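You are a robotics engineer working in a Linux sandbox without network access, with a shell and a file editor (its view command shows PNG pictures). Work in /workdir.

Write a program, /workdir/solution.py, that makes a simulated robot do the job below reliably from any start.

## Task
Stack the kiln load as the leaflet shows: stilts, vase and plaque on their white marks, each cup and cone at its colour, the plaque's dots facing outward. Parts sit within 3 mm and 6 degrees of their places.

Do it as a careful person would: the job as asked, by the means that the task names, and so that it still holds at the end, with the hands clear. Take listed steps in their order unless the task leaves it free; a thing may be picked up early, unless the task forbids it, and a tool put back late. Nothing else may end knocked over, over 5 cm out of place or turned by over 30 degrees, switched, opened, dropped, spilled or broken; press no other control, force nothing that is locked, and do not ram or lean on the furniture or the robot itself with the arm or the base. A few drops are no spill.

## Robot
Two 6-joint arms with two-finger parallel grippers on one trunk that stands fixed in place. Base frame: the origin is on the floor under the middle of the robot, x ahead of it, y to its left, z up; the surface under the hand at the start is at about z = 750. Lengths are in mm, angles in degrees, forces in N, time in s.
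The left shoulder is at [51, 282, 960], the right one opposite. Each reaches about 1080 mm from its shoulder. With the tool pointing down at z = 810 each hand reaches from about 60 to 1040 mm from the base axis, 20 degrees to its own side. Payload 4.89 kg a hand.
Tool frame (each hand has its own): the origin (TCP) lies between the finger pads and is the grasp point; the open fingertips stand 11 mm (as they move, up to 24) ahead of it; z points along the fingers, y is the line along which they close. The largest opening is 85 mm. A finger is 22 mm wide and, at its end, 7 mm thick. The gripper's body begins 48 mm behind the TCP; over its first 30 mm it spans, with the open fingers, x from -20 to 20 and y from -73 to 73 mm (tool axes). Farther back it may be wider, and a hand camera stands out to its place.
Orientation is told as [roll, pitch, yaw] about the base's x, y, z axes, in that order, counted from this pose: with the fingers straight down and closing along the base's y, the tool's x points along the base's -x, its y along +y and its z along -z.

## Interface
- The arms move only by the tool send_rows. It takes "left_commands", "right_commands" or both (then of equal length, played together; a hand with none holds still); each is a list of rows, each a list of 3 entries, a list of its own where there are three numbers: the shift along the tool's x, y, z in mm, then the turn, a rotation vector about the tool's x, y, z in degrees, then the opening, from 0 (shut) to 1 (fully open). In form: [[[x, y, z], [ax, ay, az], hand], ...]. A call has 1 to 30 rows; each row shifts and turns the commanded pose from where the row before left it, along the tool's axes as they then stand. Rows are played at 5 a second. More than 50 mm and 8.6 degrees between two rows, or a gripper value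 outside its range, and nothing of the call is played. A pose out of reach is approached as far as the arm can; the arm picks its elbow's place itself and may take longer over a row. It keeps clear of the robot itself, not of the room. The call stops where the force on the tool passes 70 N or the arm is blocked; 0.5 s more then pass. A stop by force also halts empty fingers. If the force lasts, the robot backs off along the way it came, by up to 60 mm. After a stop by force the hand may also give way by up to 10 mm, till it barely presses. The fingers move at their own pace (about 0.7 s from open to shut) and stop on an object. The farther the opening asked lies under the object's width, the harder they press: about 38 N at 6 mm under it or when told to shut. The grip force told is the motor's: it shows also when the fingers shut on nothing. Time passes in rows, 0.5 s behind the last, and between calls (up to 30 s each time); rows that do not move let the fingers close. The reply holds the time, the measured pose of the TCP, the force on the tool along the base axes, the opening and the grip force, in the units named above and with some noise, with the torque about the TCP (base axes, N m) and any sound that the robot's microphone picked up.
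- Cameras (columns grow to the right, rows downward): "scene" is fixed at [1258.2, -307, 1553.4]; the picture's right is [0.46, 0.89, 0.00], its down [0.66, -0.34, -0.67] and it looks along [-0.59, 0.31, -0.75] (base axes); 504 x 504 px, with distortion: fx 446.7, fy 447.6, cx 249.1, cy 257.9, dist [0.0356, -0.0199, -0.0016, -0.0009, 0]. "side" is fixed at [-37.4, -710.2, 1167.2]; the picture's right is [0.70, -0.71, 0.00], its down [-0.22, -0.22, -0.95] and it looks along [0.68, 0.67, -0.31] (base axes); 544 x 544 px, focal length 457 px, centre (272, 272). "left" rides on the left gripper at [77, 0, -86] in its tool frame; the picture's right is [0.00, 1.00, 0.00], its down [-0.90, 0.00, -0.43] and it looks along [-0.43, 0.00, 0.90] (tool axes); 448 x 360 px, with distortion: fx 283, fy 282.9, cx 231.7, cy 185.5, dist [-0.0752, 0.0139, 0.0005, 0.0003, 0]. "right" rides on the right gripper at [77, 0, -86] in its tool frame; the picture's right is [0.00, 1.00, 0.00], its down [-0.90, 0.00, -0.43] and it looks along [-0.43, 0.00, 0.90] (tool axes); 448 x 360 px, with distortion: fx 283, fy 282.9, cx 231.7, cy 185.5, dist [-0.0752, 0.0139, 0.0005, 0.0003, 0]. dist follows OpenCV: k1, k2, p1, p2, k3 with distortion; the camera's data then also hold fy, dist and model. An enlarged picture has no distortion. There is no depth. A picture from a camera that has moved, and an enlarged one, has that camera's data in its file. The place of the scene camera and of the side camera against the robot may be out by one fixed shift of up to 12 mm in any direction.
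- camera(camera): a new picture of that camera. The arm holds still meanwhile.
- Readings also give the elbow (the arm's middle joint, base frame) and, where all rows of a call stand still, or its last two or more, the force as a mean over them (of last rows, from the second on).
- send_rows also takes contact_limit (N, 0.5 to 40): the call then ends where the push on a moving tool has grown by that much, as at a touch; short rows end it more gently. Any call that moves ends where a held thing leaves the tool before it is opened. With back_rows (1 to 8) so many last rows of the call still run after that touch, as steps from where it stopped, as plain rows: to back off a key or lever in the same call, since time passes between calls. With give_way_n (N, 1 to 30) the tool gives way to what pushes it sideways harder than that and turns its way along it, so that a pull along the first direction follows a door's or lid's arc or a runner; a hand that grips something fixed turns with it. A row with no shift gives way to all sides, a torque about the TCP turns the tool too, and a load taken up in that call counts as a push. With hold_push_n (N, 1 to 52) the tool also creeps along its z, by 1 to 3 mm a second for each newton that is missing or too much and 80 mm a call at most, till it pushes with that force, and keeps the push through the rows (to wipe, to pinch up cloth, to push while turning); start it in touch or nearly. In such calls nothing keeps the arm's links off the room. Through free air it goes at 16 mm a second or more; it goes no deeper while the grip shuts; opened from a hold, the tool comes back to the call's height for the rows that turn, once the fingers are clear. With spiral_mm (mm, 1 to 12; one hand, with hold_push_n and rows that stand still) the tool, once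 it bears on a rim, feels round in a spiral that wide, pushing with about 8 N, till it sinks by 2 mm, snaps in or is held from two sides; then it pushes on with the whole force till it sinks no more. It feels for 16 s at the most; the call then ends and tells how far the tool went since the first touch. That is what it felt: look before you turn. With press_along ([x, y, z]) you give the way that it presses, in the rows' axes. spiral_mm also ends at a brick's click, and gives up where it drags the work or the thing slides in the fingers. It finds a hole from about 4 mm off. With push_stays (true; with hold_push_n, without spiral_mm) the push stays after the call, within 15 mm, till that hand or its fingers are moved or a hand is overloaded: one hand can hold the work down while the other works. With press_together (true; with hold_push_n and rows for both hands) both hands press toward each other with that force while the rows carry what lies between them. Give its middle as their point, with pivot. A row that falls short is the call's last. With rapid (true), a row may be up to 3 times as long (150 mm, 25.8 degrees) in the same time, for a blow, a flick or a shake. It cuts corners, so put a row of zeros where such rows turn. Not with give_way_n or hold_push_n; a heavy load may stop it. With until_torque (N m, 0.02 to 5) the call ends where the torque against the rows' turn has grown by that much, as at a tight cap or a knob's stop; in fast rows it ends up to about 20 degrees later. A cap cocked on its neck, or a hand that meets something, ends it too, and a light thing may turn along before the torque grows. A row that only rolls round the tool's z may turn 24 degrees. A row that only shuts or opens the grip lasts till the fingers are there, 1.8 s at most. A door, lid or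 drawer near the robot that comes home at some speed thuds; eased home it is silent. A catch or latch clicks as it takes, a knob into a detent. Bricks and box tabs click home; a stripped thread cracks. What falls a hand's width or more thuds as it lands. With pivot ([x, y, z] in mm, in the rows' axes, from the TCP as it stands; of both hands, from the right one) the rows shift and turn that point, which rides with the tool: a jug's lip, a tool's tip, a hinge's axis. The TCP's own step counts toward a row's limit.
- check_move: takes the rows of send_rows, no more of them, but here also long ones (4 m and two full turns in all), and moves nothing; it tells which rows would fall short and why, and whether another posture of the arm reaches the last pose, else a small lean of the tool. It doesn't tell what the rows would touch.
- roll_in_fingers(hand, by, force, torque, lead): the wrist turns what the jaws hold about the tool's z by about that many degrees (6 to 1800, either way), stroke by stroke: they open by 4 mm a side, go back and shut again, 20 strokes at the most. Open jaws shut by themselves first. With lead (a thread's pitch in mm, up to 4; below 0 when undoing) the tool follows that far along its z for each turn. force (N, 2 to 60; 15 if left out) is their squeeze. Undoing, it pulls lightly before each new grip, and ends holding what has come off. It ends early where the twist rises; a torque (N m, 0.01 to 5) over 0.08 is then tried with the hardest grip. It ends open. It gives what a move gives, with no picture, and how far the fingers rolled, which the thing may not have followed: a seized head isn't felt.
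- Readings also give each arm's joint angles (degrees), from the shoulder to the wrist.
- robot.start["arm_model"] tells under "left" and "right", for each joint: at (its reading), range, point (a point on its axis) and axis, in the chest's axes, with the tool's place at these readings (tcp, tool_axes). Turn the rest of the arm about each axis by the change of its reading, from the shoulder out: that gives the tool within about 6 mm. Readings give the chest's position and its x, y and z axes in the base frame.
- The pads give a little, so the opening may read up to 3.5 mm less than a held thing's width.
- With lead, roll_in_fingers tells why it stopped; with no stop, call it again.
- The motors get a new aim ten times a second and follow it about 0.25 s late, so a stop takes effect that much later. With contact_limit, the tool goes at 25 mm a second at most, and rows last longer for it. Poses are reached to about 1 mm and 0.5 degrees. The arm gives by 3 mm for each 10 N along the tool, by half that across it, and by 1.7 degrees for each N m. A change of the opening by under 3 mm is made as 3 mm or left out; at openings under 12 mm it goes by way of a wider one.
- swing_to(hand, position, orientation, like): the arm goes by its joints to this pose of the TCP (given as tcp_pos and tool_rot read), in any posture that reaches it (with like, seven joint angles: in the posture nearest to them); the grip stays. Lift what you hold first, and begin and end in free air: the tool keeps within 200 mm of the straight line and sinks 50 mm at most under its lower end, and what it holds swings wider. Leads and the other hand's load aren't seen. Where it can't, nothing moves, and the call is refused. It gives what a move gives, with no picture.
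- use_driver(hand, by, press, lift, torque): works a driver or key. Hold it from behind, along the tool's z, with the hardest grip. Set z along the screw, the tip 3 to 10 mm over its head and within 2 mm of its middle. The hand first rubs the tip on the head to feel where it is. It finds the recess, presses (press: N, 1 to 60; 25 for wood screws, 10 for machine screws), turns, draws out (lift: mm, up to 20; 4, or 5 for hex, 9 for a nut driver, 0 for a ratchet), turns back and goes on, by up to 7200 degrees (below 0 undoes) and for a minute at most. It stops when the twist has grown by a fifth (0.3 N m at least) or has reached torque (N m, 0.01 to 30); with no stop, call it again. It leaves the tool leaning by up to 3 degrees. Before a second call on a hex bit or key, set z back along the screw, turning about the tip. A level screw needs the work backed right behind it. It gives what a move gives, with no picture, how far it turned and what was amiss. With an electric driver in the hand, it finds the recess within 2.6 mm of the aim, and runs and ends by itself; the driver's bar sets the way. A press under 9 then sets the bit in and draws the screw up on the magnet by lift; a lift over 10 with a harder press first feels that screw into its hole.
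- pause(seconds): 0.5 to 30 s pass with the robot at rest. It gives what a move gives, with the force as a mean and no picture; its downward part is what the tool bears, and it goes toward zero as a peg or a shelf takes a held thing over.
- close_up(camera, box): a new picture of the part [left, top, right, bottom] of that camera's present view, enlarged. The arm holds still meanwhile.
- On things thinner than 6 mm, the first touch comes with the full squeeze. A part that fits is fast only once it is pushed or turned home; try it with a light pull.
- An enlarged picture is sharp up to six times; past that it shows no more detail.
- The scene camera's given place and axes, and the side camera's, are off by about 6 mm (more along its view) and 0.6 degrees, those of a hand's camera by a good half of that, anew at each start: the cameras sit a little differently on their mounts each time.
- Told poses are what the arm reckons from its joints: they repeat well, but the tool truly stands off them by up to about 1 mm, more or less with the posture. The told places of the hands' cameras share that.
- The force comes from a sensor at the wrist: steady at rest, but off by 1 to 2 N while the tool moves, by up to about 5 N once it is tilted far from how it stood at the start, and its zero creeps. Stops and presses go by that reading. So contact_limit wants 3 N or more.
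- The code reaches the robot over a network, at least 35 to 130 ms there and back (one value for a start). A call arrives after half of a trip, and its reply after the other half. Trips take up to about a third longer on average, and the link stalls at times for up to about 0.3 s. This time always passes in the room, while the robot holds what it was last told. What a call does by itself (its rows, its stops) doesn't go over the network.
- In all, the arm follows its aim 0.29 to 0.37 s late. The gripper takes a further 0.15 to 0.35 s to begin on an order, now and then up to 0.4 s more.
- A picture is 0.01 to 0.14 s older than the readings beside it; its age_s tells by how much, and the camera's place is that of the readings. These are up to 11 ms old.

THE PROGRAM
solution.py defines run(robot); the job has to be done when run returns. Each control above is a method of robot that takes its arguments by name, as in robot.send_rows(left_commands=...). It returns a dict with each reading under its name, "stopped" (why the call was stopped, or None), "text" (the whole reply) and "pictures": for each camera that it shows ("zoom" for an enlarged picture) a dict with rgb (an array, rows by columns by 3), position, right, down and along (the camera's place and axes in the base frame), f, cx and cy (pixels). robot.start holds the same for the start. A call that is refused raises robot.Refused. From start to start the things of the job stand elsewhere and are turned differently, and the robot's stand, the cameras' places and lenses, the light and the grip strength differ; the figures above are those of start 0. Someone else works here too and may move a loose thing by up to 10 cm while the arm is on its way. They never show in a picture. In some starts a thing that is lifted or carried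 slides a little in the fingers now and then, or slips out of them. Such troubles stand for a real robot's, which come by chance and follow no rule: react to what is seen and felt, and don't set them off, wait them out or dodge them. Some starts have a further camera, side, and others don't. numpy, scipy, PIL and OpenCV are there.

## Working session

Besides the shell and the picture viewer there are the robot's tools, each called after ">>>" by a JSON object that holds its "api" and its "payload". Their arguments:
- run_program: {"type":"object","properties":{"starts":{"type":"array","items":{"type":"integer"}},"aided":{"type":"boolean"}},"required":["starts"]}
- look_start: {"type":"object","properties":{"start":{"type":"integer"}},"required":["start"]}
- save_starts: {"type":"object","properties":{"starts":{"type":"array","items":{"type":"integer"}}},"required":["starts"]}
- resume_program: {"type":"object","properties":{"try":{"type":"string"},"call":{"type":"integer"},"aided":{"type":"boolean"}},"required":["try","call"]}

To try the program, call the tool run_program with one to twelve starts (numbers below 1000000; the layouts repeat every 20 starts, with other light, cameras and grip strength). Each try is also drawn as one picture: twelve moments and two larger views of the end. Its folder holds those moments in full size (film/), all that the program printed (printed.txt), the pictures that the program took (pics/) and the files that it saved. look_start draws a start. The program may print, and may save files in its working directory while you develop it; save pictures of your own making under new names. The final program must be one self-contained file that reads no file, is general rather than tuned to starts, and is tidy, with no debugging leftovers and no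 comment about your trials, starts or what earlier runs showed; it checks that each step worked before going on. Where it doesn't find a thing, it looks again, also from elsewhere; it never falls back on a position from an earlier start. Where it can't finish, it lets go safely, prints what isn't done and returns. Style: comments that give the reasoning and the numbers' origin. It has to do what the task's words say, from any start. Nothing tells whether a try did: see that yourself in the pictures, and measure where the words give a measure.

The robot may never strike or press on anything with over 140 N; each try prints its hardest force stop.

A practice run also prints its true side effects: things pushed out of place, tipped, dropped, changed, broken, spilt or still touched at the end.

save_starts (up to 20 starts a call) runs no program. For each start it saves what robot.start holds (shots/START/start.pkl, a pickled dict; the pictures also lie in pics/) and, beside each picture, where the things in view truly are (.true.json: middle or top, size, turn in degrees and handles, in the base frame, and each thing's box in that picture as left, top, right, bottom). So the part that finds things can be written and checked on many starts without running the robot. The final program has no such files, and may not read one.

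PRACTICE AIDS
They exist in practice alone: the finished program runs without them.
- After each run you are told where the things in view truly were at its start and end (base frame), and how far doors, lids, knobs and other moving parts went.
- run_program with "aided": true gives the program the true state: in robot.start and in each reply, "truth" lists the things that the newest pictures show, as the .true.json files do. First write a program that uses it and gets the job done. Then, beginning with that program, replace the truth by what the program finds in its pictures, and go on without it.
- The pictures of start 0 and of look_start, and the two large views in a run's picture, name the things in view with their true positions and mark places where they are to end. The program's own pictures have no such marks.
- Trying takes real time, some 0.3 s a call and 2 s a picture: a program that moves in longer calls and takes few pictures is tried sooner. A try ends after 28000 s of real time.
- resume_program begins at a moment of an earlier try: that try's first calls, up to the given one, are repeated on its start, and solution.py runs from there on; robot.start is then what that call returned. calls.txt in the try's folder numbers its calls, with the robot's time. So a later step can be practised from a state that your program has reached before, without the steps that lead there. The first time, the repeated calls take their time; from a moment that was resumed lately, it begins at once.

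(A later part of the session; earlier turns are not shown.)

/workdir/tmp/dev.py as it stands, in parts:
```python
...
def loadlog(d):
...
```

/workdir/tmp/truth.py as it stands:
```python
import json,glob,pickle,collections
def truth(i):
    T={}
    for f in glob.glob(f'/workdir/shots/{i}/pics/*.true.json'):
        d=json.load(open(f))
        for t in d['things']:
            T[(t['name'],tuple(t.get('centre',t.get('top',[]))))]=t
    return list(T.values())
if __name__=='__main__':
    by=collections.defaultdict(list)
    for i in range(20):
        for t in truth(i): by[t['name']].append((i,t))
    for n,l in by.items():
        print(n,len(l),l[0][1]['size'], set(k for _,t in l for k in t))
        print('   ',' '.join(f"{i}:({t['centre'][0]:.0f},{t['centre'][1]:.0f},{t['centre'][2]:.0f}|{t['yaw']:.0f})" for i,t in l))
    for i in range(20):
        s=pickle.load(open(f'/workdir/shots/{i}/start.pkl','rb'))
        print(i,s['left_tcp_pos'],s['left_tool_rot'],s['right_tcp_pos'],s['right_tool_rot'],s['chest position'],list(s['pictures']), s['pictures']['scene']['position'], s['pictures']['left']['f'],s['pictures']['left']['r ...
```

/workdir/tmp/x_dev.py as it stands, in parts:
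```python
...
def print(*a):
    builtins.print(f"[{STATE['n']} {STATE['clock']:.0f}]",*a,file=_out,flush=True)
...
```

>>> {"api": "run_program", "payload": {"starts": [12,10,1,3,4,5,6,8], "aided": true}}

```text
start 12: the program ran to its end; ended at 829 s after 441 calls; force stops 0; side effects: none; picture: runs/022_start12/film.png
truly, at the start (base frame, mm): tall kiln prop middle [855.0, 368.0, 801.0], turned -174.0 degrees; tall kiln prop middle [573.0, -61.0, 801.0], turned 114.0 degrees; tall kiln prop middle [580.0, 67.0, 801.0], turned -26.0 degrees; short kiln prop middle [823.0, 1.0, 793.0], turned 80.0 degrees; short kiln prop middle [780.0, -472.0, 793.0], turned 99.0 degrees; short kiln prop middle [627.0, -167.0, 793.0], turned 118.0 degrees; kiln stilt middle [649.0, 178.0, 759.0], turned -9.0 degrees; unfired pink cup middle [422.0, 264.0, 773.0], turned 43.0 degrees; kiln stilt middle [573.0, 155.0, 759.0], turned -173.0 degrees; unfired blue cup middle [534.0, 320.0, 773.0], turned 111.0 degrees; kiln shelf middle [829.0, 227.0, 776.0], turned -96.0 degrees; kiln cover middle [830.0, -219.0, 776.0], turned -87.0 degrees; unfired green vase middle [607.0, -394.0, 776.0], turned -81.0 degrees; cone plaque middle [704.0, -177.0, 758.0], turned -66.0 degrees; yellow witness cone middle [730.0, -392.0, 777.0], turned -1.0 degrees; pink witness cone middle [733.0, -271.0, 754.0], turned -87.0 degrees
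truly, at the end (base frame, mm): tall kiln prop middle [650.0, -80.0, 820.0], turned -159.0 degrees; tall kiln prop middle [651.0, 80.0, 820.0], turned 130.0 degrees; tall kiln prop middle [752.0, 0.0, 820.0], turned -11.0 degrees; short kiln prop middle [752.0, 0.0, 907.0], turned 64.0 degrees; short kiln prop middle [650.0, -79.0, 907.0], turned 159.0 degrees; short kiln prop middle [650.0, 80.0, 907.0], turned 133.0 degrees; kiln stilt middle [700.0, 43.0, 779.0], turned 30.0 degrees; unfired pink cup middle [700.0, 43.0, 811.0], turned 28.0 degrees; kiln stilt middle [700.0, -43.0, 779.0], turned 150.0 degrees; unfired blue cup middle [700.0, -43.0, 811.0], turned 81.0 degrees; kiln shelf middle [700.0, 1.0, 859.0], turned -90.0 degrees; kiln cover middle [700.0, 1.0, 938.0], turned -90.0 degrees; unfired green vase middle [733.0, 68.0, 890.0], turned -36.0 degrees; cone plaque middle [654.0, 0.0, 872.0], turned -90.0 degrees; yellow witness cone middle [651.0, 32.0, 897.0], turned 30.0 degrees; pink witness cone middle [655.0, 0.0, 897.0], turned -90.0 degrees
placed 17

start 10: the program ran to its end; ended at 1103 s after 588 calls; force stops 0; side effects: none; picture: runs/022_start10/film.png
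truly, at the start (base frame, mm): tall kiln prop middle [552.0, 203.0, 801.0], turned -147.0 degrees; tall kiln prop middle [805.0, 152.0, 801.0], turned 129.0 degrees; tall kiln prop middle [640.0, 452.0, 801.0], turned 57.0 degrees; short kiln prop middle [555.0, -318.0, 793.0], turned 5.0 degrees; short kiln prop middle [477.0, 11.0, 793.0], turned -84.0 degrees; short kiln prop middle [498.0, -157.0, 793.0], turned 144.0 degrees; kiln stilt middle [669.0, 274.0, 759.0], turned 87.0 degrees; unfired pink cup middle [409.0, 388.0, 773.0], turned -22.0 degrees; kiln stilt middle [577.0, 354.0, 759.0], turned 98.0 degrees; unfired blue cup middle [760.0, 557.0, 773.0], turned 80.0 degrees; kiln shelf middle [832.0, 324.0, 776.0], turned -86.0 degrees; kiln cover middle [805.0, -135.0, 776.0], turned -90.0 degrees; unfired green vase middle [559.0, -227.0, 776.0], turned -63.0 degrees; cone plaque middle [557.0, 32.0, 758.0], turned 2.0 degrees; yellow witness cone middle [611.0, -298.0, 777.0], turned -166.0 degrees; pink witness cone middle [713.0, -170.0, 754.0], turned -141.0 degrees
truly, at the end (base frame, mm): tall kiln prop middle [651.0, 179.0, 820.0], turned -162.0 degrees; tall kiln prop middle [753.0, 100.0, 820.0], turned 128.0 degrees; tall kiln prop middle [650.0, 20.0, 820.0], turned 42.0 degrees; short kiln prop middle [650.0, 20.0, 907.0], turned 51.0 degrees; short kiln prop middle [752.0, 100.0, 907.0], turned -70.0 degrees; short kiln prop middle [650.0, 179.0, 907.0], turned 128.0 degrees; kiln stilt middle [699.0, 143.0, 779.0], turned 30.0 degrees; unfired pink cup middle [701.0, 143.0, 811.0], turned -52.0 degrees; kiln stilt middle [700.0, 57.0, 779.0], turned 30.0 degrees; unfired blue cup middle [701.0, 57.0, 811.0], turned 4.0 degrees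; kiln shelf middle [700.0, 100.0, 859.0], turned -90.0 degrees; kiln cover middle [700.0, 100.0, 938.0], turned -90.0 degrees; unfired green vase middle [732.0, 168.0, 890.0], turned -33.0 degrees; cone plaque middle [653.0, 99.0, 872.0], turned -89.0 degrees; yellow witness cone middle [653.0, 129.0, 897.0], turned -89.0 degrees; pink witness cone middle [654.0, 98.0, 897.0], turned -88.0 degrees
placed 17

start 1: the program ran to its end; ended at 2007 s after 1097 calls; force stops 0; side effects: none; picture: runs/022_start1/film.png
truly, at the start (base frame, mm): tall kiln prop middle [548.0, 297.0, 801.0], turned -35.0 degrees; tall kiln prop middle [524.0, 409.0, 801.0], turned -30.0 degrees; tall kiln prop middle [333.0, 435.0, 801.0], turned -167.0 degrees; short kiln prop middle [470.0, -332.0, 793.0], turned -2.0 degrees; short kiln prop middle [458.0, -97.0, 793.0], turned 42.0 degrees; short kiln prop middle [426.0, 63.0, 793.0], turned -54.0 degrees; kiln stilt middle [669.0, 258.0, 759.0], turned -140.0 degrees; unfired pink cup middle [437.0, 460.0, 773.0], turned 15.0 degrees; kiln stilt middle [491.0, 213.0, 759.0], turned 68.0 degrees; unfired blue cup middle [740.0, 540.0, 773.0], turned -11.0 degrees; kiln shelf middle [773.0, 329.0, 776.0], turned -88.0 degrees; kiln cover middle [740.0, -141.0, 776.0], turned -86.0 degrees; unfired green vase middle [650.0, -370.0, 776.0], turned 71.0 degrees; cone plaque middle [523.0, -73.0, 758.0], turned -71.0 degrees; yellow witness cone middle [726.0, -346.0, 777.0], turned 170.0 degrees; pink witness cone middle [600.0, -166.0, 781.0], turned -74.0 degrees
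truly, at the end (base frame, mm): tall kiln prop middle [702.0, 99.0, 820.0], turned -35.0 degrees; tall kiln prop middle [600.0, 179.0, 820.0], turned -60.0 degrees; tall kiln prop middle [600.0, 19.0, 820.0], turned 164.0 degrees; short kiln prop middle [601.0, 20.0, 907.0], turned 44.0 degrees; short kiln prop middle [601.0, 180.0, 907.0], turned 73.0 degrees; short kiln prop middle [702.0, 100.0, 907.0], turned -38.0 degrees; kiln stilt middle [650.0, 143.0, 779.0], turned -90.0 degrees; unfired pink cup middle [650.0, 142.0, 811.0], turned -15.0 degrees; kiln stilt middle [651.0, 57.0, 779.0], turned 30.0 degrees; unfired blue cup middle [652.0, 57.0, 811.0], turned -41.0 degrees; kiln shelf middle [651.0, 100.0, 859.0], turned -90.0 degrees; kiln cover middle [651.0, 99.0, 938.0], turned -90.0 degrees; unfired green vase middle [684.0, 167.0, 890.0], turned 116.0 degrees; cone plaque middle [605.0, 100.0, 872.0], turned -90.0 degrees; yellow witness cone middle [605.0, 131.0, 897.0], turned -90.0 degrees; pink witness cone middle [602.0, 102.0, 897.0], turned 30.0 degrees
placed 17

start 3: the program ran to its end; ended at 724 s after 399 calls; force stops 0; side effects: none; picture: runs/022_start3/film.png
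truly, at the start (base frame, mm): tall kiln prop middle [594.0, -125.0, 801.0], turned -42.0 degrees; tall kiln prop middle [907.0, 90.0, 801.0], turned 47.0 degrees; tall kiln prop middle [674.0, 160.0, 801.0], turned -119.0 degrees; short kiln prop middle [653.0, -2.0, 793.0], turned -146.0 degrees; short kiln prop middle [972.0, -409.0, 793.0], turned -64.0 degrees; short kiln prop middle [792.0, -449.0, 793.0], turned 134.0 degrees; kiln stilt middle [754.0, 163.0, 759.0], turned 92.0 degrees; unfired pink cup middle [536.0, 262.0, 773.0], turned -18.0 degrees; kiln stilt middle [772.0, 236.0, 759.0], turned 10.0 degrees; unfired blue cup middle [704.0, 310.0, 773.0], turned -168.0 degrees; kiln shelf middle [914.0, 255.0, 776.0], turned -76.0 degrees; kiln cover middle [918.0, -235.0, 776.0], turned -86.0 degrees; unfired green vase middle [527.0, -274.0, 776.0], turned 9.0 degrees; cone plaque middle [765.0, -190.0, 758.0], turned 75.0 degrees; yellow witness cone middle [656.0, -413.0, 777.0], turned -130.0 degrees; pink witness cone middle [694.0, -139.0, 777.0], turned -9.0 degrees
truly, at the end (base frame, mm): tall kiln prop middle [750.0, -80.0, 820.0], turned -42.0 degrees; tall kiln prop middle [852.0, 0.0, 820.0], turned 46.0 degrees; tall kiln prop middle [750.0, 80.0, 820.0], turned -118.0 degrees; short kiln prop middle [851.0, 0.0, 907.0], turned -161.0 degrees; short kiln prop middle [750.0, -80.0, 907.0], turned -19.0 degrees; short kiln prop middle [750.0, 81.0, 907.0], turned -166.0 degrees; kiln stilt middle [800.0, 43.0, 779.0], turned 30.0 degrees; unfired pink cup middle [800.0, 43.0, 811.0], turned -33.0 degrees; kiln stilt middle [800.0, -43.0, 779.0], turned 30.0 degrees; unfired blue cup middle [800.0, -43.0, 811.0], turned 162.0 degrees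; kiln shelf middle [800.0, 1.0, 859.0], turned -90.0 degrees; kiln cover middle [800.0, 0.0, 938.0], turned -90.0 degrees; unfired green vase middle [832.0, 68.0, 890.0], turned 39.0 degrees; cone plaque middle [753.0, 0.0, 872.0], turned -89.0 degrees; yellow witness cone middle [752.0, 30.0, 897.0], turned -89.0 degrees; pink witness cone middle [750.0, 1.0, 897.0], turned 31.0 degrees
placed 17

start 4: the program ran to its end; ended at 1437 s after 749 calls; force stops 0; side effects: none; picture: runs/022_start4/film.png
truly, at the start (base frame, mm): tall kiln prop middle [756.0, -78.0, 801.0], turned 163.0 degrees; tall kiln prop middle [404.0, 146.0, 801.0], turned 180.0 degrees; tall kiln prop middle [455.0, 108.0, 801.0], turned 119.0 degrees; short kiln prop middle [557.0, -162.0, 793.0], turned 56.0 degrees; short kiln prop middle [534.0, 0.0, 793.0], turned 82.0 degrees; short kiln prop middle [402.0, 15.0, 793.0], turned 33.0 degrees; kiln stilt middle [620.0, 176.0, 759.0], turned 141.0 degrees; unfired pink cup middle [462.0, 336.0, 773.0], turned -52.0 degrees; kiln stilt middle [547.0, 217.0, 759.0], turned -179.0 degrees; unfired blue cup middle [640.0, 404.0, 773.0], turned 107.0 degrees; kiln shelf middle [780.0, 261.0, 776.0], turned -91.0 degrees; kiln cover middle [759.0, -277.0, 776.0], turned -93.0 degrees; unfired green vase middle [466.0, -396.0, 776.0], turned -138.0 degrees; cone plaque middle [640.0, -205.0, 758.0], turned -105.0 degrees; yellow witness cone middle [531.0, -450.0, 777.0], turned 69.0 degrees; pink witness cone middle [567.0, -312.0, 781.0], turned -89.0 degrees
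truly, at the end (base frame, mm): tall kiln prop middle [702.0, 0.0, 820.0], turned 148.0 degrees; tall kiln prop middle [600.0, -80.0, 820.0], turned 150.0 degrees; tall kiln prop middle [600.0, 81.0, 820.0], turned 119.0 degrees; short kiln prop middle [557.0, -162.0, 793.0], turned 56.0 degrees; short kiln prop middle [534.0, 0.0, 793.0], turned 82.0 degrees; short kiln prop middle [402.0, 15.0, 793.0], turned 33.0 degrees; kiln stilt middle [650.0, 44.0, 779.0], turned 150.0 degrees; unfired pink cup middle [650.0, 43.0, 811.0], turned -67.0 degrees; kiln stilt middle [650.0, -43.0, 779.0], turned 150.0 degrees; unfired blue cup middle [651.0, -43.0, 811.0], turned 20.0 degrees; kiln shelf middle [650.0, 0.0, 859.0], turned -90.0 degrees; kiln cover middle [759.0, -277.0, 776.0], turned -93.0 degrees; unfired green vase middle [683.0, 67.0, 890.0], turned -93.0 degrees; cone plaque middle [605.0, 0.0, 872.0], turned -89.0 degrees; yellow witness cone middle [601.0, 28.0, 897.0], turned 150.0 degrees; pink witness cone middle [554.0, -278.0, 766.0], turned 174.0 degrees
placed 11

start 5: the program ran to its end; ended at 1013 s after 561 calls; force stops 0; side effects: none; picture: runs/022_start5/film.png
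truly, at the start (base frame, mm): tall kiln prop middle [538.0, -83.0, 801.0], turned -144.0 degrees; tall kiln prop middle [739.0, 485.0, 801.0], turned 7.0 degrees; tall kiln prop middle [542.0, 99.0, 801.0], turned -4.0 degrees; short kiln prop middle [474.0, 123.0, 793.0], turned -95.0 degrees; short kiln prop middle [715.0, -299.0, 793.0], turned -2.0 degrees; short kiln prop middle [345.0, -7.0, 793.0], turned -2.0 degrees; kiln stilt middle [455.0, 201.0, 759.0], turned -156.0 degrees; unfired pink cup middle [492.0, 342.0, 773.0], turned 152.0 degrees; kiln stilt middle [610.0, 408.0, 759.0], turned 58.0 degrees; unfired blue cup middle [508.0, 502.0, 773.0], turned 42.0 degrees; kiln shelf middle [765.0, 329.0, 776.0], turned -89.0 degrees; kiln cover middle [770.0, -141.0, 776.0], turned -95.0 degrees; unfired green vase middle [539.0, -252.0, 776.0], turned -90.0 degrees; cone plaque middle [632.0, -107.0, 758.0], turned -107.0 degrees; yellow witness cone middle [586.0, -341.0, 777.0], turned -129.0 degrees; pink witness cone middle [465.0, -56.0, 777.0], turned -146.0 degrees
truly, at the end (base frame, mm): tall kiln prop middle [600.0, 180.0, 820.0], turned -130.0 degrees; tall kiln prop middle [601.0, 20.0, 820.0], turned 7.0 degrees; tall kiln prop middle [701.0, 100.0, 820.0], turned 11.0 degrees; short kiln prop middle [702.0, 100.0, 907.0], turned -94.0 degrees; short kiln prop middle [601.0, 19.0, 907.0], turned 43.0 degrees; short kiln prop middle [600.0, 180.0, 907.0], turned 13.0 degrees; kiln stilt middle [650.0, 142.0, 779.0], turned 150.0 degrees; unfired pink cup middle [651.0, 143.0, 811.0], turned 137.0 degrees; kiln stilt middle [650.0, 57.0, 779.0], turned 30.0 degrees; unfired blue cup middle [650.0, 57.0, 811.0], turned 11.0 degrees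; kiln shelf middle [650.0, 99.0, 859.0], turned -90.0 degrees; kiln cover middle [650.0, 99.0, 938.0], turned -89.0 degrees; unfired green vase middle [682.0, 167.0, 890.0], turned -61.0 degrees; cone plaque middle [605.0, 100.0, 872.0], turned -90.0 degrees; yellow witness cone middle [605.0, 131.0, 897.0], turned -91.0 degrees; pink witness cone middle [601.0, 99.0, 897.0], turned 150.0 degrees
placed 17

start 6: the program ran to its end; ended at 766 s after 419 calls; force stops 0; side effects: none; picture: runs/022_start6/film.png
truly, at the start (base frame, mm): tall kiln prop middle [844.0, -33.0, 801.0], turned -55.0 degrees; tall kiln prop middle [439.0, 155.0, 801.0], turned -119.0 degrees; tall kiln prop middle [574.0, -163.0, 801.0], turned -103.0 degrees; short kiln prop middle [499.0, -17.0, 793.0], turned 120.0 degrees; short kiln prop middle [487.0, -322.0, 793.0], turned 175.0 degrees; short kiln prop middle [497.0, -127.0, 793.0], turned 12.0 degrees; kiln stilt middle [662.0, 154.0, 759.0], turned 106.0 degrees; unfired pink cup middle [493.0, 413.0, 773.0], turned -6.0 degrees; kiln stilt middle [548.0, 112.0, 759.0], turned 61.0 degrees; unfired blue cup middle [715.0, 416.0, 773.0], turned -3.0 degrees; kiln shelf middle [836.0, 261.0, 776.0], turned -92.0 degrees; kiln cover middle [806.0, -218.0, 776.0], turned -90.0 degrees; unfired green vase middle [746.0, -442.0, 776.0], turned -66.0 degrees; cone plaque middle [668.0, -163.0, 758.0], turned -84.0 degrees; yellow witness cone middle [739.0, -377.0, 777.0], turned -6.0 degrees; pink witness cone middle [623.0, -271.0, 777.0], turned -84.0 degrees
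truly, at the end (base frame, mm): tall kiln prop middle [753.0, 0.0, 820.0], turned -70.0 degrees; tall kiln prop middle [650.0, 80.0, 820.0], turned -119.0 degrees; tall kiln prop middle [651.0, -80.0, 820.0], turned -103.0 degrees; short kiln prop middle [752.0, 1.0, 907.0], turned 135.0 degrees; short kiln prop middle [651.0, -80.0, 907.0], turned -139.0 degrees; short kiln prop middle [649.0, 80.0, 907.0], turned 42.0 degrees; kiln stilt middle [700.0, 43.0, 779.0], turned 30.0 degrees; unfired pink cup middle [700.0, 42.0, 811.0], turned -37.0 degrees; kiln stilt middle [700.0, -43.0, 779.0], turned 30.0 degrees; unfired blue cup middle [701.0, -43.0, 811.0], turned -3.0 degrees; kiln shelf middle [700.0, 0.0, 859.0], turned -90.0 degrees; kiln cover middle [700.0, -1.0, 938.0], turned -90.0 degrees; unfired green vase middle [732.0, 69.0, 890.0], turned 9.0 degrees; cone plaque middle [654.0, -1.0, 872.0], turned -89.0 degrees; yellow witness cone middle [650.0, 31.0, 897.0], turned 31.0 degrees; pink witness cone middle [651.0, 0.0, 897.0], turned 32.0 degrees
placed 17

start 8: the program ran to its end; ended at 695 s after 398 calls; force stops 0; side effects: none; picture: runs/022_start8/film.png
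truly, at the start (base frame, mm): tall kiln prop middle [551.0, 257.0, 801.0], turned 143.0 degrees; tall kiln prop middle [475.0, -58.0, 801.0], turned -68.0 degrees; tall kiln prop middle [871.0, 55.0, 801.0], turned 29.0 degrees; short kiln prop middle [878.0, -74.0, 793.0], turned 102.0 degrees; short kiln prop middle [582.0, -193.0, 793.0], turned -10.0 degrees; short kiln prop middle [549.0, -330.0, 793.0], turned -39.0 degrees; kiln stilt middle [646.0, 149.0, 759.0], turned 80.0 degrees; unfired pink cup middle [504.0, 359.0, 773.0], turned -176.0 degrees; kiln stilt middle [702.0, 271.0, 759.0], turned 109.0 degrees; unfired blue cup middle [767.0, 400.0, 773.0], turned 105.0 degrees; kiln shelf middle [826.0, 223.0, 776.0], turned -95.0 degrees; kiln cover middle [823.0, -238.0, 776.0], turned -87.0 degrees; unfired green vase middle [722.0, -423.0, 776.0], turned 22.0 degrees; cone plaque middle [703.0, -204.0, 758.0], turned -92.0 degrees; yellow witness cone middle [719.0, -322.0, 777.0], turned 135.0 degrees; pink witness cone middle [657.0, -165.0, 777.0], turned -11.0 degrees
truly, at the end (base frame, mm): tall kiln prop middle [651.0, 80.0, 820.0], turned 128.0 degrees; tall kiln prop middle [650.0, -80.0, 820.0], turned -68.0 degrees; tall kiln prop middle [752.0, -1.0, 820.0], turned 44.0 degrees; short kiln prop middle [752.0, 0.0, 907.0], turned 117.0 degrees; short kiln prop middle [650.0, 80.0, 907.0], turned 34.0 degrees; short kiln prop middle [651.0, -80.0, 907.0], turned 6.0 degrees; kiln stilt middle [700.0, 43.0, 779.0], turned 30.0 degrees; unfired pink cup middle [701.0, 43.0, 811.0], turned 168.0 degrees; kiln stilt middle [700.0, -43.0, 779.0], turned 30.0 degrees; unfired blue cup middle [700.0, -43.0, 811.0], turned 105.0 degrees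; kiln shelf middle [701.0, -1.0, 859.0], turned -90.0 degrees; kiln cover middle [700.0, -1.0, 938.0], turned -90.0 degrees; unfired green vase middle [734.0, 67.0, 890.0], turned 67.0 degrees; cone plaque middle [656.0, -1.0, 872.0], turned -90.0 degrees; yellow witness cone middle [652.0, 26.0, 897.0], turned 150.0 degrees; pink witness cone middle [653.0, 1.0, 897.0], turned 31.0 degrees
placed 17
```

```bash
cd /workdir; python3 tmp/sum.py 022 130
```

```text
== 022_start1 [1097 2007] cpu 196.38872351400002 worst vase 2.2mm, tall 0deg OK
   pink cup | [107 207] in hand q=0.87 rival 0.88 open 48.4 change [-0.8 0. 6.3 -0.1 -0.1 -0. ]
   yellow cone | [282 524] in hand q=0.93 rival 0.95 open 14.0 change [-1.1 -0.9 3.1 1.5 5. 4.2]
   yellow cone | [282 524] down touched True off [-2.3 -0.1 -3.5 3.5 4.1 -4.1] force [-1.3 0.1 1.8]
   yellow cone | [285 527] in hand q=0.79 rival 0.86 open 14.0 change [ 0. 0.4 -1. -0.8 -4. 1.9]
   yellow cone | [289 532] in hand q=0.93 rival 0.91 open 14.0 change [-1.2 0.2 -0.6 -0.3 -3.6 -6. ]
   yellow cone | [289 532] down touched True off [ 2.7 -2.1 6. -2.4 -2.5 5.7] force [-0.9 0.3 0.1]
   yellow cone | [292 535] in hand q=0.84 rival 0.93 open 14.0 change [-0. -0.3 1.3 0.5 4.2 -1. ]
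   yellow cone | [296 539] in hand q=0.90 rival 0.92 open 14.0 change [-0. 0.3 -1. -0.4 -3.9 0.7]
   yellow cone | [296 539] down touched True off [ 0.1 -1.8 8.1 -3. -2.7 -1.1] force [-0.5 -0.5 2. ]
   yellow cone | [299 542] in hand q=0.85 rival 0.96 open 14.0 change [ 0. -0.3 1.2 0.5 3.8 -0.7]
   yellow cone | [303 548] in hand q=0.92 rival 0.92 open 14.0 change [ 0. 0.3 -1.1 -0.5 -3.8 0.5]
   yellow cone | [303 548] down touched False off [ 2. -3.2 -1.9 -3.1 -2.4 -0.3] force [-0.5 -0.1 1.7]
   yellow cone | [306 551] in hand q=0.83 rival 0.95 open 14.0 change [ 0. -0.3 1.2 0.6 3.9 -0.7]
   yellow cone | [306 551] NOTE rival [ 3.2 0.1 -2.3 -0.3 2. -0.2]
   yellow cone | [313 560] rests off 3.7 spin 3.2 [-1.6 -3.3]
   yellow cone | [331 589] rests off 3.5 spin 3.9 [-1.8 -3. ]
   yellow cone | [342 601] base q=0.45 moved [ 3.2 -3.4 0. 0. 0. -0.2]
   yellow cone | [348 610] rests off 4.6 spin 0.7 [-3.6 -2.8]
   yellow cone | [359 622] base q=0.41 moved [ 3. -2.8 0. 0. 0. 2.8]
   yellow cone | [359 622] TROUBLE Looking again, because the plaque is not where it was.
   yellow cone | [393 679] inspected plaque q=0.88 off 3.2 spin 4.7 [-1.8 -2.7]
   yellow cone | [400 696] NOTE studied yellow cone q=0.90 like 0.97 middle [537.1 283. 777.3] lean 0
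   pink cone | [449 784] TROUBLE Looking again, because the fingers closed to 0 mm at the pink cone.
   pink cone | [486 847] NOTE studied pink cone q=0.88 like 0.83 middle [ 609.8 -182.5 768.5] lean 88
   pink cone | [494 876] TROUBLE Looking again, because the fingers closed to 0 mm at the green cone.
   pink cone | [531 938] NOTE studied green cone q=0.72 like 1.00 middle [ 623. -224.6 769.6] lean 90
   pink cone | [531 938] NOTE drags 0.0 to [ 604.6 -154.4 794.9] with left
   pink cone | [539 962] REPLY send_rows stopped in row 4 (left hand): the held thing left the tool; the commanded pose is now the measured one {
   pink cone | [539 962] TROUBLE Looking again, because the left arm was stopped: stopped in row 4 (left hand): the held thing left the tool; the
   pink cone | [576 1025] NOTE studied green cone q=0.86 like 1.00 middle [ 622.7 -206.1 768.6] lean 90
   pink cone | [582 1043] NOTE studied pink cone q=0.85 like 0.89 middle [ 609.7 -162.7 768.5] lean 89
   pink cone | [582 1043] NOTE drags 0.0 to [ 594.5 -144.9 795.1] with left
   pink cone | [590 1068] REPLY send_rows stopped in row 5 (left hand): the held thing left the tool; the commanded pose is now the measured one 
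   pink cone | [590 1068] TROUBLE Looking again, because the left arm was stopped: stopped in row 5 (left hand): the held thing left the tool; th
   pink cone | [628 1134] NOTE studied green cone q=0.83 like 0.99 middle [ 613.1 -196.8 768.4] lean 89
   pink cone | [634 1152] NOTE studied pink cone q=0.82 like 0.94 middle [ 600. -153.4 768.7] lean 89
   pink cone | [634 1152] NOTE drags -14.999999999999996 to [ 597.1 -134.6 795.4] with left
   pink cone | [642 1178] REPLY send_rows stopped in row 5 (left hand): the held thing left the tool; the commanded pose is now the measured one 
   pink cone | [642 1178] TROUBLE Looking again, because the left arm was stopped: stopped in row 5 (left hand): the held thing left the tool; th
   pink cone | [679 1241] NOTE studied green cone q=0.83 like 0.98 middle [ 611.6 -189.2 768.6] lean 89
   pink cone | [685 1258] NOTE studied pink cone q=0.82 like 1.00 middle [ 599.1 -143.1 768.3] lean 90
   pink cone | [685 1258] NOTE drags 89.99999999999994 to [ 590.4 -146.1 795. ] with left
   pink cone | [700 1303] NOTE studied pink cone q=0.86 like 1.00 middle [ 598. -143.8 768.6] lean 90
   pink cone | [707 1319] NOTE sets aside pink cone to [401.2 242.1 750. ] lean 0
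   pink cone | [726 1359] in hand q=0.88 rival 0.96 open 14.0 change [ 0. 1. -3.1 -1.6 4.8 -2.7]
   pink cone | [728 1363] in hand q=0.83 rival 0.95 open 14.0 change [ 0. -1. -3.8 2.2 -7.6 1.9]
   pink cone | [732 1368] in hand q=0.98 rival 0.97 open 14.0 change [ 0.5 0.3 1.9 -0.7 4.4 0.9]
   pink cone | [732 1368] down touched True off [ 2.6 0.6 3.1 3.3 -3.1 -1.3] force [-0.4 -0.9 0.9]
   pink cone | [735 1372] in hand q=0.84 rival 0.95 open 14.0 change [-0. -0.3 -2.2 0.9 -4.3 -0.9]
   pink cone | [739 1377] in hand q=0.97 rival 0.97 open 14.0 change [-0.4 0.3 2.9 -0.8 3.8 1.1]
   pink cone | [739 1377] down touched True off [ 2.1 0.4 1.9 2.8 -2.6 -1. ] force [-0.4 -1. 0.4]
   pink cone | [746 1385] down touched True off [ 0.8 -0.9 12.2 0.6 -0.5 -0.7] force [-0.1 -0.9 0.1]
   pink cone | [756 1398] rests off 5.5 spin 0.1 [ 1.9 -5.1]
   pink cone | [770 1416] down touched True off [-1.6 -0.7 9.3 -0.2 1.1 0.1] force [-0.2 -0.5 -0.1]
   pink cone | [777 1425] down touched True off [-0.3 -0.9 9.5 -0.3 1.3 0.3] force [-0.4 -0.5 0.4]
   pink cone | [784 1433] down touched True off [ 0.4 -0.3 9.4 -0.4 1. 0.4] force [-0.5 -0.8 0.3]
   pink cone | [791 1441] down touched True off [-0.4 0.3 9.4 -0.4 1.3 0.2] force [-0.3 -0.8 0.4]
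   pink cone | [798 1449] down touched True off [-2.5 0.3 9.3 -1.3 1.9 0.2] force [-0.1 -1. 0.3]
   pink cone | [805 1457] down touched True off [-2. -1.5 9.1 -1.1 1.7 0.8] force [-0.4 -0.8 0.8]
   pink cone | [806 1460] TROUBLE Looking again, because the pink cone does not go down onto its seat.
   pink cone | [840 1518] inspected plaque q=0.88 off 3.8 spin 0.7 [ 2.2 -3.1]
   pink cone | [847 1538] NOTE studied pink cone q=0.94 like 0.98 middle [498. 0.7 777.3] lean 0
   green cone | [895 1631] TROUBLE Looking again, because the fingers closed to 6 mm at the green cone.
   green cone | [933 1696] NOTE studied green cone q=0.83 like 0.98 middle [ 609.5 -188.9 768.7] lean 89
   green cone | [941 1718] TROUBLE Looking again, because the fingers closed to 6 mm at the green cone.
   green cone | [979 1782] NOTE studied green cone q=0.63 like 0.90 middle [ 607.4 -165.7 768.5] lean 88
   green cone | [986 1798] NOTE sets aside green cone to [401.2 242.1 750. ] lean 0
   green cone | [988 1803] in hand q=0.87 rival 0.92 open 11.2 change [ 0. 0. -0.8 0.1 3.7 -1.8]
   cover | [1088 1989] in hand q=0.94 rival 0.94 open 22.9 change [ 0.7 0.3 6.6 0.1 -1.8 -0.2]
== 022_start3 [399 724] cpu 60.58333629 worst yellow 2.3mm, plaque 1deg OK
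== 022_start4 [749 1437] cpu 130.304073461 worst cover 339.1mm, pink wit 90deg BAD(5) short:147mm/0 short:154mm/0 short:238mm/0 cover:339mm/3 pink wit:309mm/90
   blue cup | [120 240] measured blue cup q=0.05 moved [-6.3 6.3 0. 0. 0. 0. ]
   blue cup | [120 240] TROUBLE Looking again, because the blue cup is not where it was.
   blue cup | [158 303] NOTE studied blue cup q=0.76 like 0.86 middle [600.3 450.4 772.9] lean 0
   plaque | [301 563] rests off 2.4 spin 0.2 [ 2.4 -0.2]
   pink cone | [353 652] TROUBLE Looking again, because the fingers closed to 0 mm at the pink cone.
   pink cone | [390 715] NOTE studied green cone q=0.76 like 1.00 middle [ 569.2 -376. 768.3] lean 89
   pink cone | [396 730] NOTE studied pink cone q=0.83 like 1.00 middle [ 568.7 -333. 769.6] lean 90
   pink cone | [396 730] NOTE drags 0.0 to [ 556.7 -314.3 796.4] with left
   pink cone | [404 755] REPLY send_rows stopped in row 4 (left hand): the held thing left the tool; the commanded pose is now the measured one {
   pink cone | [404 755] TROUBLE Looking again, because the left arm was stopped: stopped in row 4 (left hand): the held thing left the tool; the
   pink cone | [441 817] NOTE studied green cone q=0.76 like 1.00 middle [ 560.5 -365.9 767.5] lean 89
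   pink cone | [447 833] NOTE studied pink cone q=0.91 like 1.00 middle [ 558.5 -322.1 769.1] lean 90
   pink cone | [447 833] NOTE drags 0.0 to [ 546.4 -303.1 795.7] with left
   pink cone | [455 858] REPLY send_rows stopped in row 5 (left hand): the held thing left the tool; the commanded pose is now the measured one {
   pink cone | [455 858] TROUBLE Looking again, because the left arm was stopped: stopped in row 5 (left hand): the held thing left the tool; the
   pink cone | [492 922] NOTE studied green cone q=0.79 like 1.00 middle [ 550.7 -356. 767.9] lean 90
   pink cone | [498 937] NOTE studied pink cone q=0.90 like 1.00 middle [ 547.8 -311.5 769.1] lean 89
   pink cone | [498 937] NOTE drags -14.999999999999996 to [ 548. -292.2 795.7] with left
   pink cone | [506 962] REPLY send_rows stopped in row 4 (left hand): the held thing left the tool; the commanded pose is now the measured one {
   pink cone | [506 962] TROUBLE Looking again, because the left arm was stopped: stopped in row 4 (left hand): the held thing left the tool; the
   pink cone | [543 1027] NOTE studied green cone q=0.78 like 1.00 middle [ 549.8 -349. 769.2] lean 91
   pink cone | [549 1044] NOTE studied pink cone q=0.78 like 1.00 middle [ 546.9 -301.8 769.6] lean 89
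   pink cone | [556 1061] TROUBLE Looking again, because the fingers closed to 3 mm at the pink cone.
   pink cone | [594 1125] NOTE studied pink cone q=0.87 like 1.00 middle [ 548.6 -295.5 769.9] lean 90
   pink cone | [601 1146] TROUBLE Looking again, because the fingers closed to 4 mm at the pink cone.
   pink cone | [639 1211] NOTE studied green cone q=0.77 like 1.00 middle [ 544.7 -346. 769.1] lean 90
   pink cone | [645 1228] NOTE studied pink cone q=0.86 like 1.00 middle [ 548.3 -290.1 769. ] lean 90
   pink cone | [652 1246] TROUBLE Looking again, because the fingers closed to 4 mm at the pink cone.
   pink cone | [690 1312] NOTE studied green cone q=0.79 like 1.00 middle [ 538.9 -345.2 769.2] lean 90
   pink cone | [696 1329] NOTE studied pink cone q=0.90 like 1.00 middle [ 548.1 -286.5 769.5] lean 90
   pink cone | [703 1350] TROUBLE Looking again, because the fingers closed to 4 mm at the pink cone.
   pink cone | [741 1414] NOTE studied pink cone q=0.92 like 1.00 middle [ 549.4 -282.2 769.4] lean 89
   pink cone | [748 1432] TROUBLE Looking again, because the fingers closed to 3 mm at the pink cone.
== 022_start5 [561 1013] cpu 81.210054764 worst short 1.4mm, cover 1deg OK
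   tall prop | [147 279] gripped q=0.48 opening 27.5 force [-0.1 0.6 0.3] moved [1.1 0.8 0. 0. 0. 0. ]
   tall prop | [181 334] gripped q=0.47 opening 28.0 force [0.2 0.4 0.6] moved [-0. -0.3 0. 0. 0. 0. ]
   pink cone | [302 555] in hand q=0.88 rival 0.91 open 14.1 change [-1.1 -0.4 1.9 0.8 5.4 2.2]
   pink cone | [302 555] down touched True off [-1.1 -0.3 -1.8 4.1 3.3 -2.3] force [-0.6 -0.4 0.8]
   pink cone | [305 558] in hand q=0.92 rival 0.91 open 14.1 change [-0. 0.3 -0.7 -0.8 -4.2 -2.5]
   pink cone | [309 564] in hand q=0.89 rival 0.85 open 14.1 change [-0. -0.3 0.8 1. 4.9 2.2]
   pink cone | [309 564] down touched True off [-2.3 1.6 -1.7 3.3 3.1 -2.2] force [-1.7 0. 0.7]
   pink cone | [312 567] in hand q=0.92 rival 0.91 open 14.1 change [-0. 0.3 -0.7 -0.9 -4.8 -2.3]
   pink cone | [316 573] in hand q=0.91 rival 0.84 open 14.1 change [-1.2 -0.4 1.4 1.2 4.2 2.3]
   pink cone | [316 573] down touched True off [-2.2 -0.6 -3. 3. 3. -2. ] force [-1.6 -0.5 1.3]
   pink cone | [323 582] down touched False off [-0.6 -1.1 -2.6 0.8 1.5 -2.8] force [-1.8 -0.5 3. ]
   pink cone | [330 590] in hand q=0.88 rival 0.89 open 14.1 change [-0. 0. -0.6 -0. -4.5 0.2]
   pink cone | [330 590] down touched True off [ 1.9 -0.8 7. -3.5 -2.4 0.1] force [-1.2 -0.4 0.3]
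   pink cone | [333 593] in hand q=0.89 rival 0.95 open 14.1 change [-0. -0. 0.7 -0.1 4.6 -0.3]
   pink cone | [337 598] in hand q=0.88 rival 0.90 open 14.1 change [-0. 0.1 -0.7 0. -5.1 1. ]
   pink cone | [337 598] down touched True off [ 1.7 -1.9 6.6 -4.4 -2.8 -1.2] force [-1.2 0. 0.3]
   pink cone | [338 600] TROUBLE Looking again, because the pink cone does not go down onto its seat.
   pink cone | [373 662] inspected plaque q=0.85 off 5.7 spin 1.8 [ 3.2 -4.8]
   pink cone | [379 675] NOTE studied pink cone q=0.94 like 0.98 middle [478. -1.2 776.8] lean 0
   green cone | [437 790] in hand q=0.94 rival 0.77 open 14.1 change [-0. -0.4 1.2 0.8 6.5 0.2]
   green cone | [437 790] down touched True off [-2.3 2.4 -1.1 5.2 4.5 -0.5] force [-1.3 0.1 0.6]
   green cone | [440 793] in hand q=0.93 rival 0.91 open 14.1 change [-0. 0.4 -1. -0.8 -6.3 -0.3]
   green cone | [444 799] in hand q=0.92 rival 0.67 open 14.1 change [ 0. -0.5 1.2 1. 6.5 0.2]
   green cone | [444 799] down touched True off [-2.1 1.6 -1.4 5. 4.2 -0.3] force [-1.3 0. 0.2]
   green cone | [447 802] in hand q=0.90 rival 0.90 open 14.1 change [-0. 0.4 -0.9 -1.3 -6.2 -1.7]
   green cone | [454 812] rests off 2.0 spin 0.7 [ 2. -0.4]
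   short prop | [519 930] inspected yellow cone q=0.85 off 0.1 spin 4.3 [0. 0.1]
== 022_start6 [419 766] cpu 62.236758926 worst pink wit 2.0mm, pink wit 2deg OK
   plaque | [248 468] NOTE sets aside green cone to [421.2 58. 750. ] lean 0
   cover | [412 752] NOTE rival [ 0.2 0.1 0.1 0.1 -0.3 0. ]
== 022_start8 [398 695] cpu 60.187156884 worst pink wit 2.4mm, pink wit 1deg OK
   short prop | [330 586] gripped q=0.50 opening 27.7 force [-0.1 0.6 0.2] moved [0.1 1. 0. 0. 0. 0. ]
== 022_start10 [588 1103] cpu 98.38996668200001 worst pink wit 2.1mm, pink wit 2deg OK
    | [58 121] NOTE studied pink cone q=0.82 like 0.99 middle [ 712.3 -171.5 757.1] lean 90
   yellow cone | [295 554] down touched True off [-1. 0.5 5. 2.3 2. 0.6] force [ 0.2 -0.7 0. ]
   yellow cone | [302 563] down touched True off [-2.1 0.1 -1.7 1.6 1.9 0.6] force [-0.2 -0.5 1.3]
   yellow cone | [309 572] down touched True off [ 0.3 -1.3 4.7 1.3 1.3 0.6] force [-0.1 -0.7 -0.2]
   yellow cone | [316 580] down touched True off [0.7 0.4 4.7 0.7 1.2 0.7] force [-0.3 -0.5 -0.1]
   yellow cone | [323 588] down touched True off [-1.3 0.8 7.9 0.5 0.6 0.1] force [ 0.1 -0.7 1.1]
   yellow cone | [324 591] TROUBLE Looking again, because the yellow cone does not go down onto its seat.
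   yellow cone | [359 652] inspected plaque q=0.90 off 4.2 spin 3.0 [ 1.7 -3.8]
   yellow cone | [366 670] NOTE studied yellow cone q=0.92 like 0.98 middle [539. 98.8 777.2] lean 0
   pink cone | [408 746] NOTE drags -75.0 to [707.6 -74.5 783.9] with left
   pink cone | [416 777] REPLY send_rows stopped in row 4 (left hand): the held thing left the tool; the commanded pose is now the measured one {
   pink cone | [416 777] TROUBLE Looking again, because the left arm was stopped: stopped in row 4 (left hand): the held thing left the tool; the
   pink cone | [453 840] NOTE studied pink cone q=0.90 like 1.00 middle [703.6 -81.6 757.4] lean 90
   pink cone | [461 862] NOTE sets aside pink cone to [477.9 198.8 750. ] lean 0
   pink cone | [463 868] in hand q=0.76 rival 0.78 open 10.0 change [ 0. 0.2 -3.1 -0. -0.4 -1.1]
   short prop | [521 983] in hand q=0.76 rival 0.77 open 27.6 change [-0.1 -0. 2.8 -0. -0.6 0. ]
   cover | [581 1087] in hand q=0.95 rival 0.95 open 22.8 change [ 0.6 0.1 6.3 0.3 -2.5 -0.2]
== 022_start12 [441 829] cpu 79.909858309 worst tall 1.1mm, tall 0deg OK
    | [58 121] NOTE studied pink cone q=0.95 like 0.94 middle [ 733.4 -271.9 757.2] lean 90
   tall prop | [153 298] gripped q=0.51 opening 27.6 force [-0.5 -0.2 0.1] moved [0.7 0.6 0. 0. 0. 0. ]
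   tall prop | [170 325] gripped q=0.49 opening 27.6 force [-0.3 0.2 -0.3] moved [0.7 0.1 0. 0. 0. 0. ]
   pink cone | [290 534] NOTE drags -89.99999999999993 to [ 743. -322.8 783.8] with right
   pink cone | [304 576] NOTE studied pink cone q=0.84 like 1.00 middle [ 741.9 -329.4 757.6] lean 90
   pink cone | [311 590] NOTE sets aside pink cone to [542. 1.2 750. ] lean 0
   cover | [432 811] NOTE rival [ 0.4 -0.1 -0.3 -0.2 0.1 -0. ]
```

```bash
cd /workdir; grep -n "" runs/022_start4/log.txt | sed -n '/pink cone$/,/TROUBLE/p' | head -16 | cut -c1-200;  grep -n "found.*\(cone\|rack\)" runs/022_start4/log.txt; grep "" runs/022_start1/log.txt | awk -F'[][ ]' '$2>=435 && $2<=452' | cut -c1-200; cd tmp; python3 - <<'E'
from dev import *
V,c=loadlog('022_start4')
print([(v.e['n'],v.tag) for v in V if 335<v.e['n']<400])
E
```

```text
247:[343 628] pink cone
248:[343 628]    plan left cost 11.9 lean 35 to 35 open 26
249:[346 639]    measured pink cone q=0.96 moved [ 1.2  0.6  0.   0.   0.  -3.8]
250:[346 639]    plan left cost 11.4 lean 35 to 35 open 26
251:[348 642]    measured pink cone q=0.96 moved [-0.1 -0.2  0.   0.   0.   0. ]
252:[352 650]       TRUE pink witness cone [571.0, -332.0, 766.0] yaw -167.0 tilt 90
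253:[353 652] TROUBLE Looking again, because the fingers closed to 0 mm at the pink cone.
267:[396 730] pink cone
268:[396 730] NOTE drags 0.0 to [ 556.7 -314.3  796.4] with left
269:[399 745]    measured pink cone q=0.92 moved [-0.   0.   0.2  0.  -0.3  0. ]
270:[403 753]       TRUE pink witness cone [561.0, -322.0, 765.0] yaw -166.0 tilt 90
271:[404 755]       REPLY send_rows stopped in row 4 (left hand): the held thing left the tool; the commanded pose is now the measured one {"left joints allow a turn about the tool's z of": [320.0, -2
272:[404 755] TROUBLE Looking again, because the left arm was stopped: stopped in row 4 (left hand): the held thing left the tool; the commanded pose is now the measured one.
286:[447 833] pink cone
287:[447 833] NOTE drags 0.0 to [ 546.4 -303.1  795.7] with left
288:[450 848]    measured pink cone q=0.94 moved [-0.4  0.  -0.  -0.  -0.1 -0. ]
8:[51 90] found rack 0.65 at [ 565. -352.  750.]
10:[51 90] found yellow cone 0.89 at [ 533. -451.  750.]
14:[51 90] found pink cone 0.87 at [ 564. -313.  754.]
16:[51 90] found green cone 0.82 at [ 565. -355.  754.]
[435 761]    in hand q=0.97 rival 0.97 open 14.0 change [ 0.  -0.1  0.   0.1  0.1 -0.1]
[436 761]    base q=0.86 moved [-0.2  0.6  0.   0.   0.  -0. ]
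[439 766]    in hand q=0.98 rival 0.98 open 14.0 change [ 0.  -0.   0.1  0.1  0.2  0.1]
[439 766]    down touched True off [-0.4 -0.2 -1.   0.2  0.2 -0. ] force [ 0.1 -0.2  1.2]
[442 770]    measured yellow cone q=0.94 moved [-0.8  0.8  0.   0.   0.   0.3]
[442 770]    rests off 0.7 spin 0.3 [-0.5  0.5]
[442 770] pink cone
[442 770]    plan left cost 11.4 lean 35 to 35 open 26
[444 774]    measured pink cone q=0.94 moved [0.9 0.5 0.  0.  0.  2.8]
[448 783]       TRUE pink witness cone [611.0, -181.0, 766.0] yaw -147.0 tilt 90
[449 784] TROUBLE Looking again, because the fingers closed to 0 mm at the pink cone.
[(336, 'look_in_hand'), (337, 'sight'), (340, 'look_in_hand'), (343, 'measure'), (346, 'measure'), (348, 'measure'), (355, 'sweep'), (357, 'sweep'), (359, 'sweep'), (361, 'sweep'), (363, 'sweep'), (365, 'sweep'), (368, 'sweep'), (370, 'sweep'), (372, 'sweep'), (374, 'sweep'), (376, 'sweep'), (378, 'sweep'), (380, 'circle_around'), (382, 'circle_around'), (384, 'circle_around'), (386, 'circle_around'), (388, 'circle_around'), (390, 'circle_around'), (392, 'circle_around'), (394, 'circle_around'), (396, 'circle_around'), (399, 'measure')]
```

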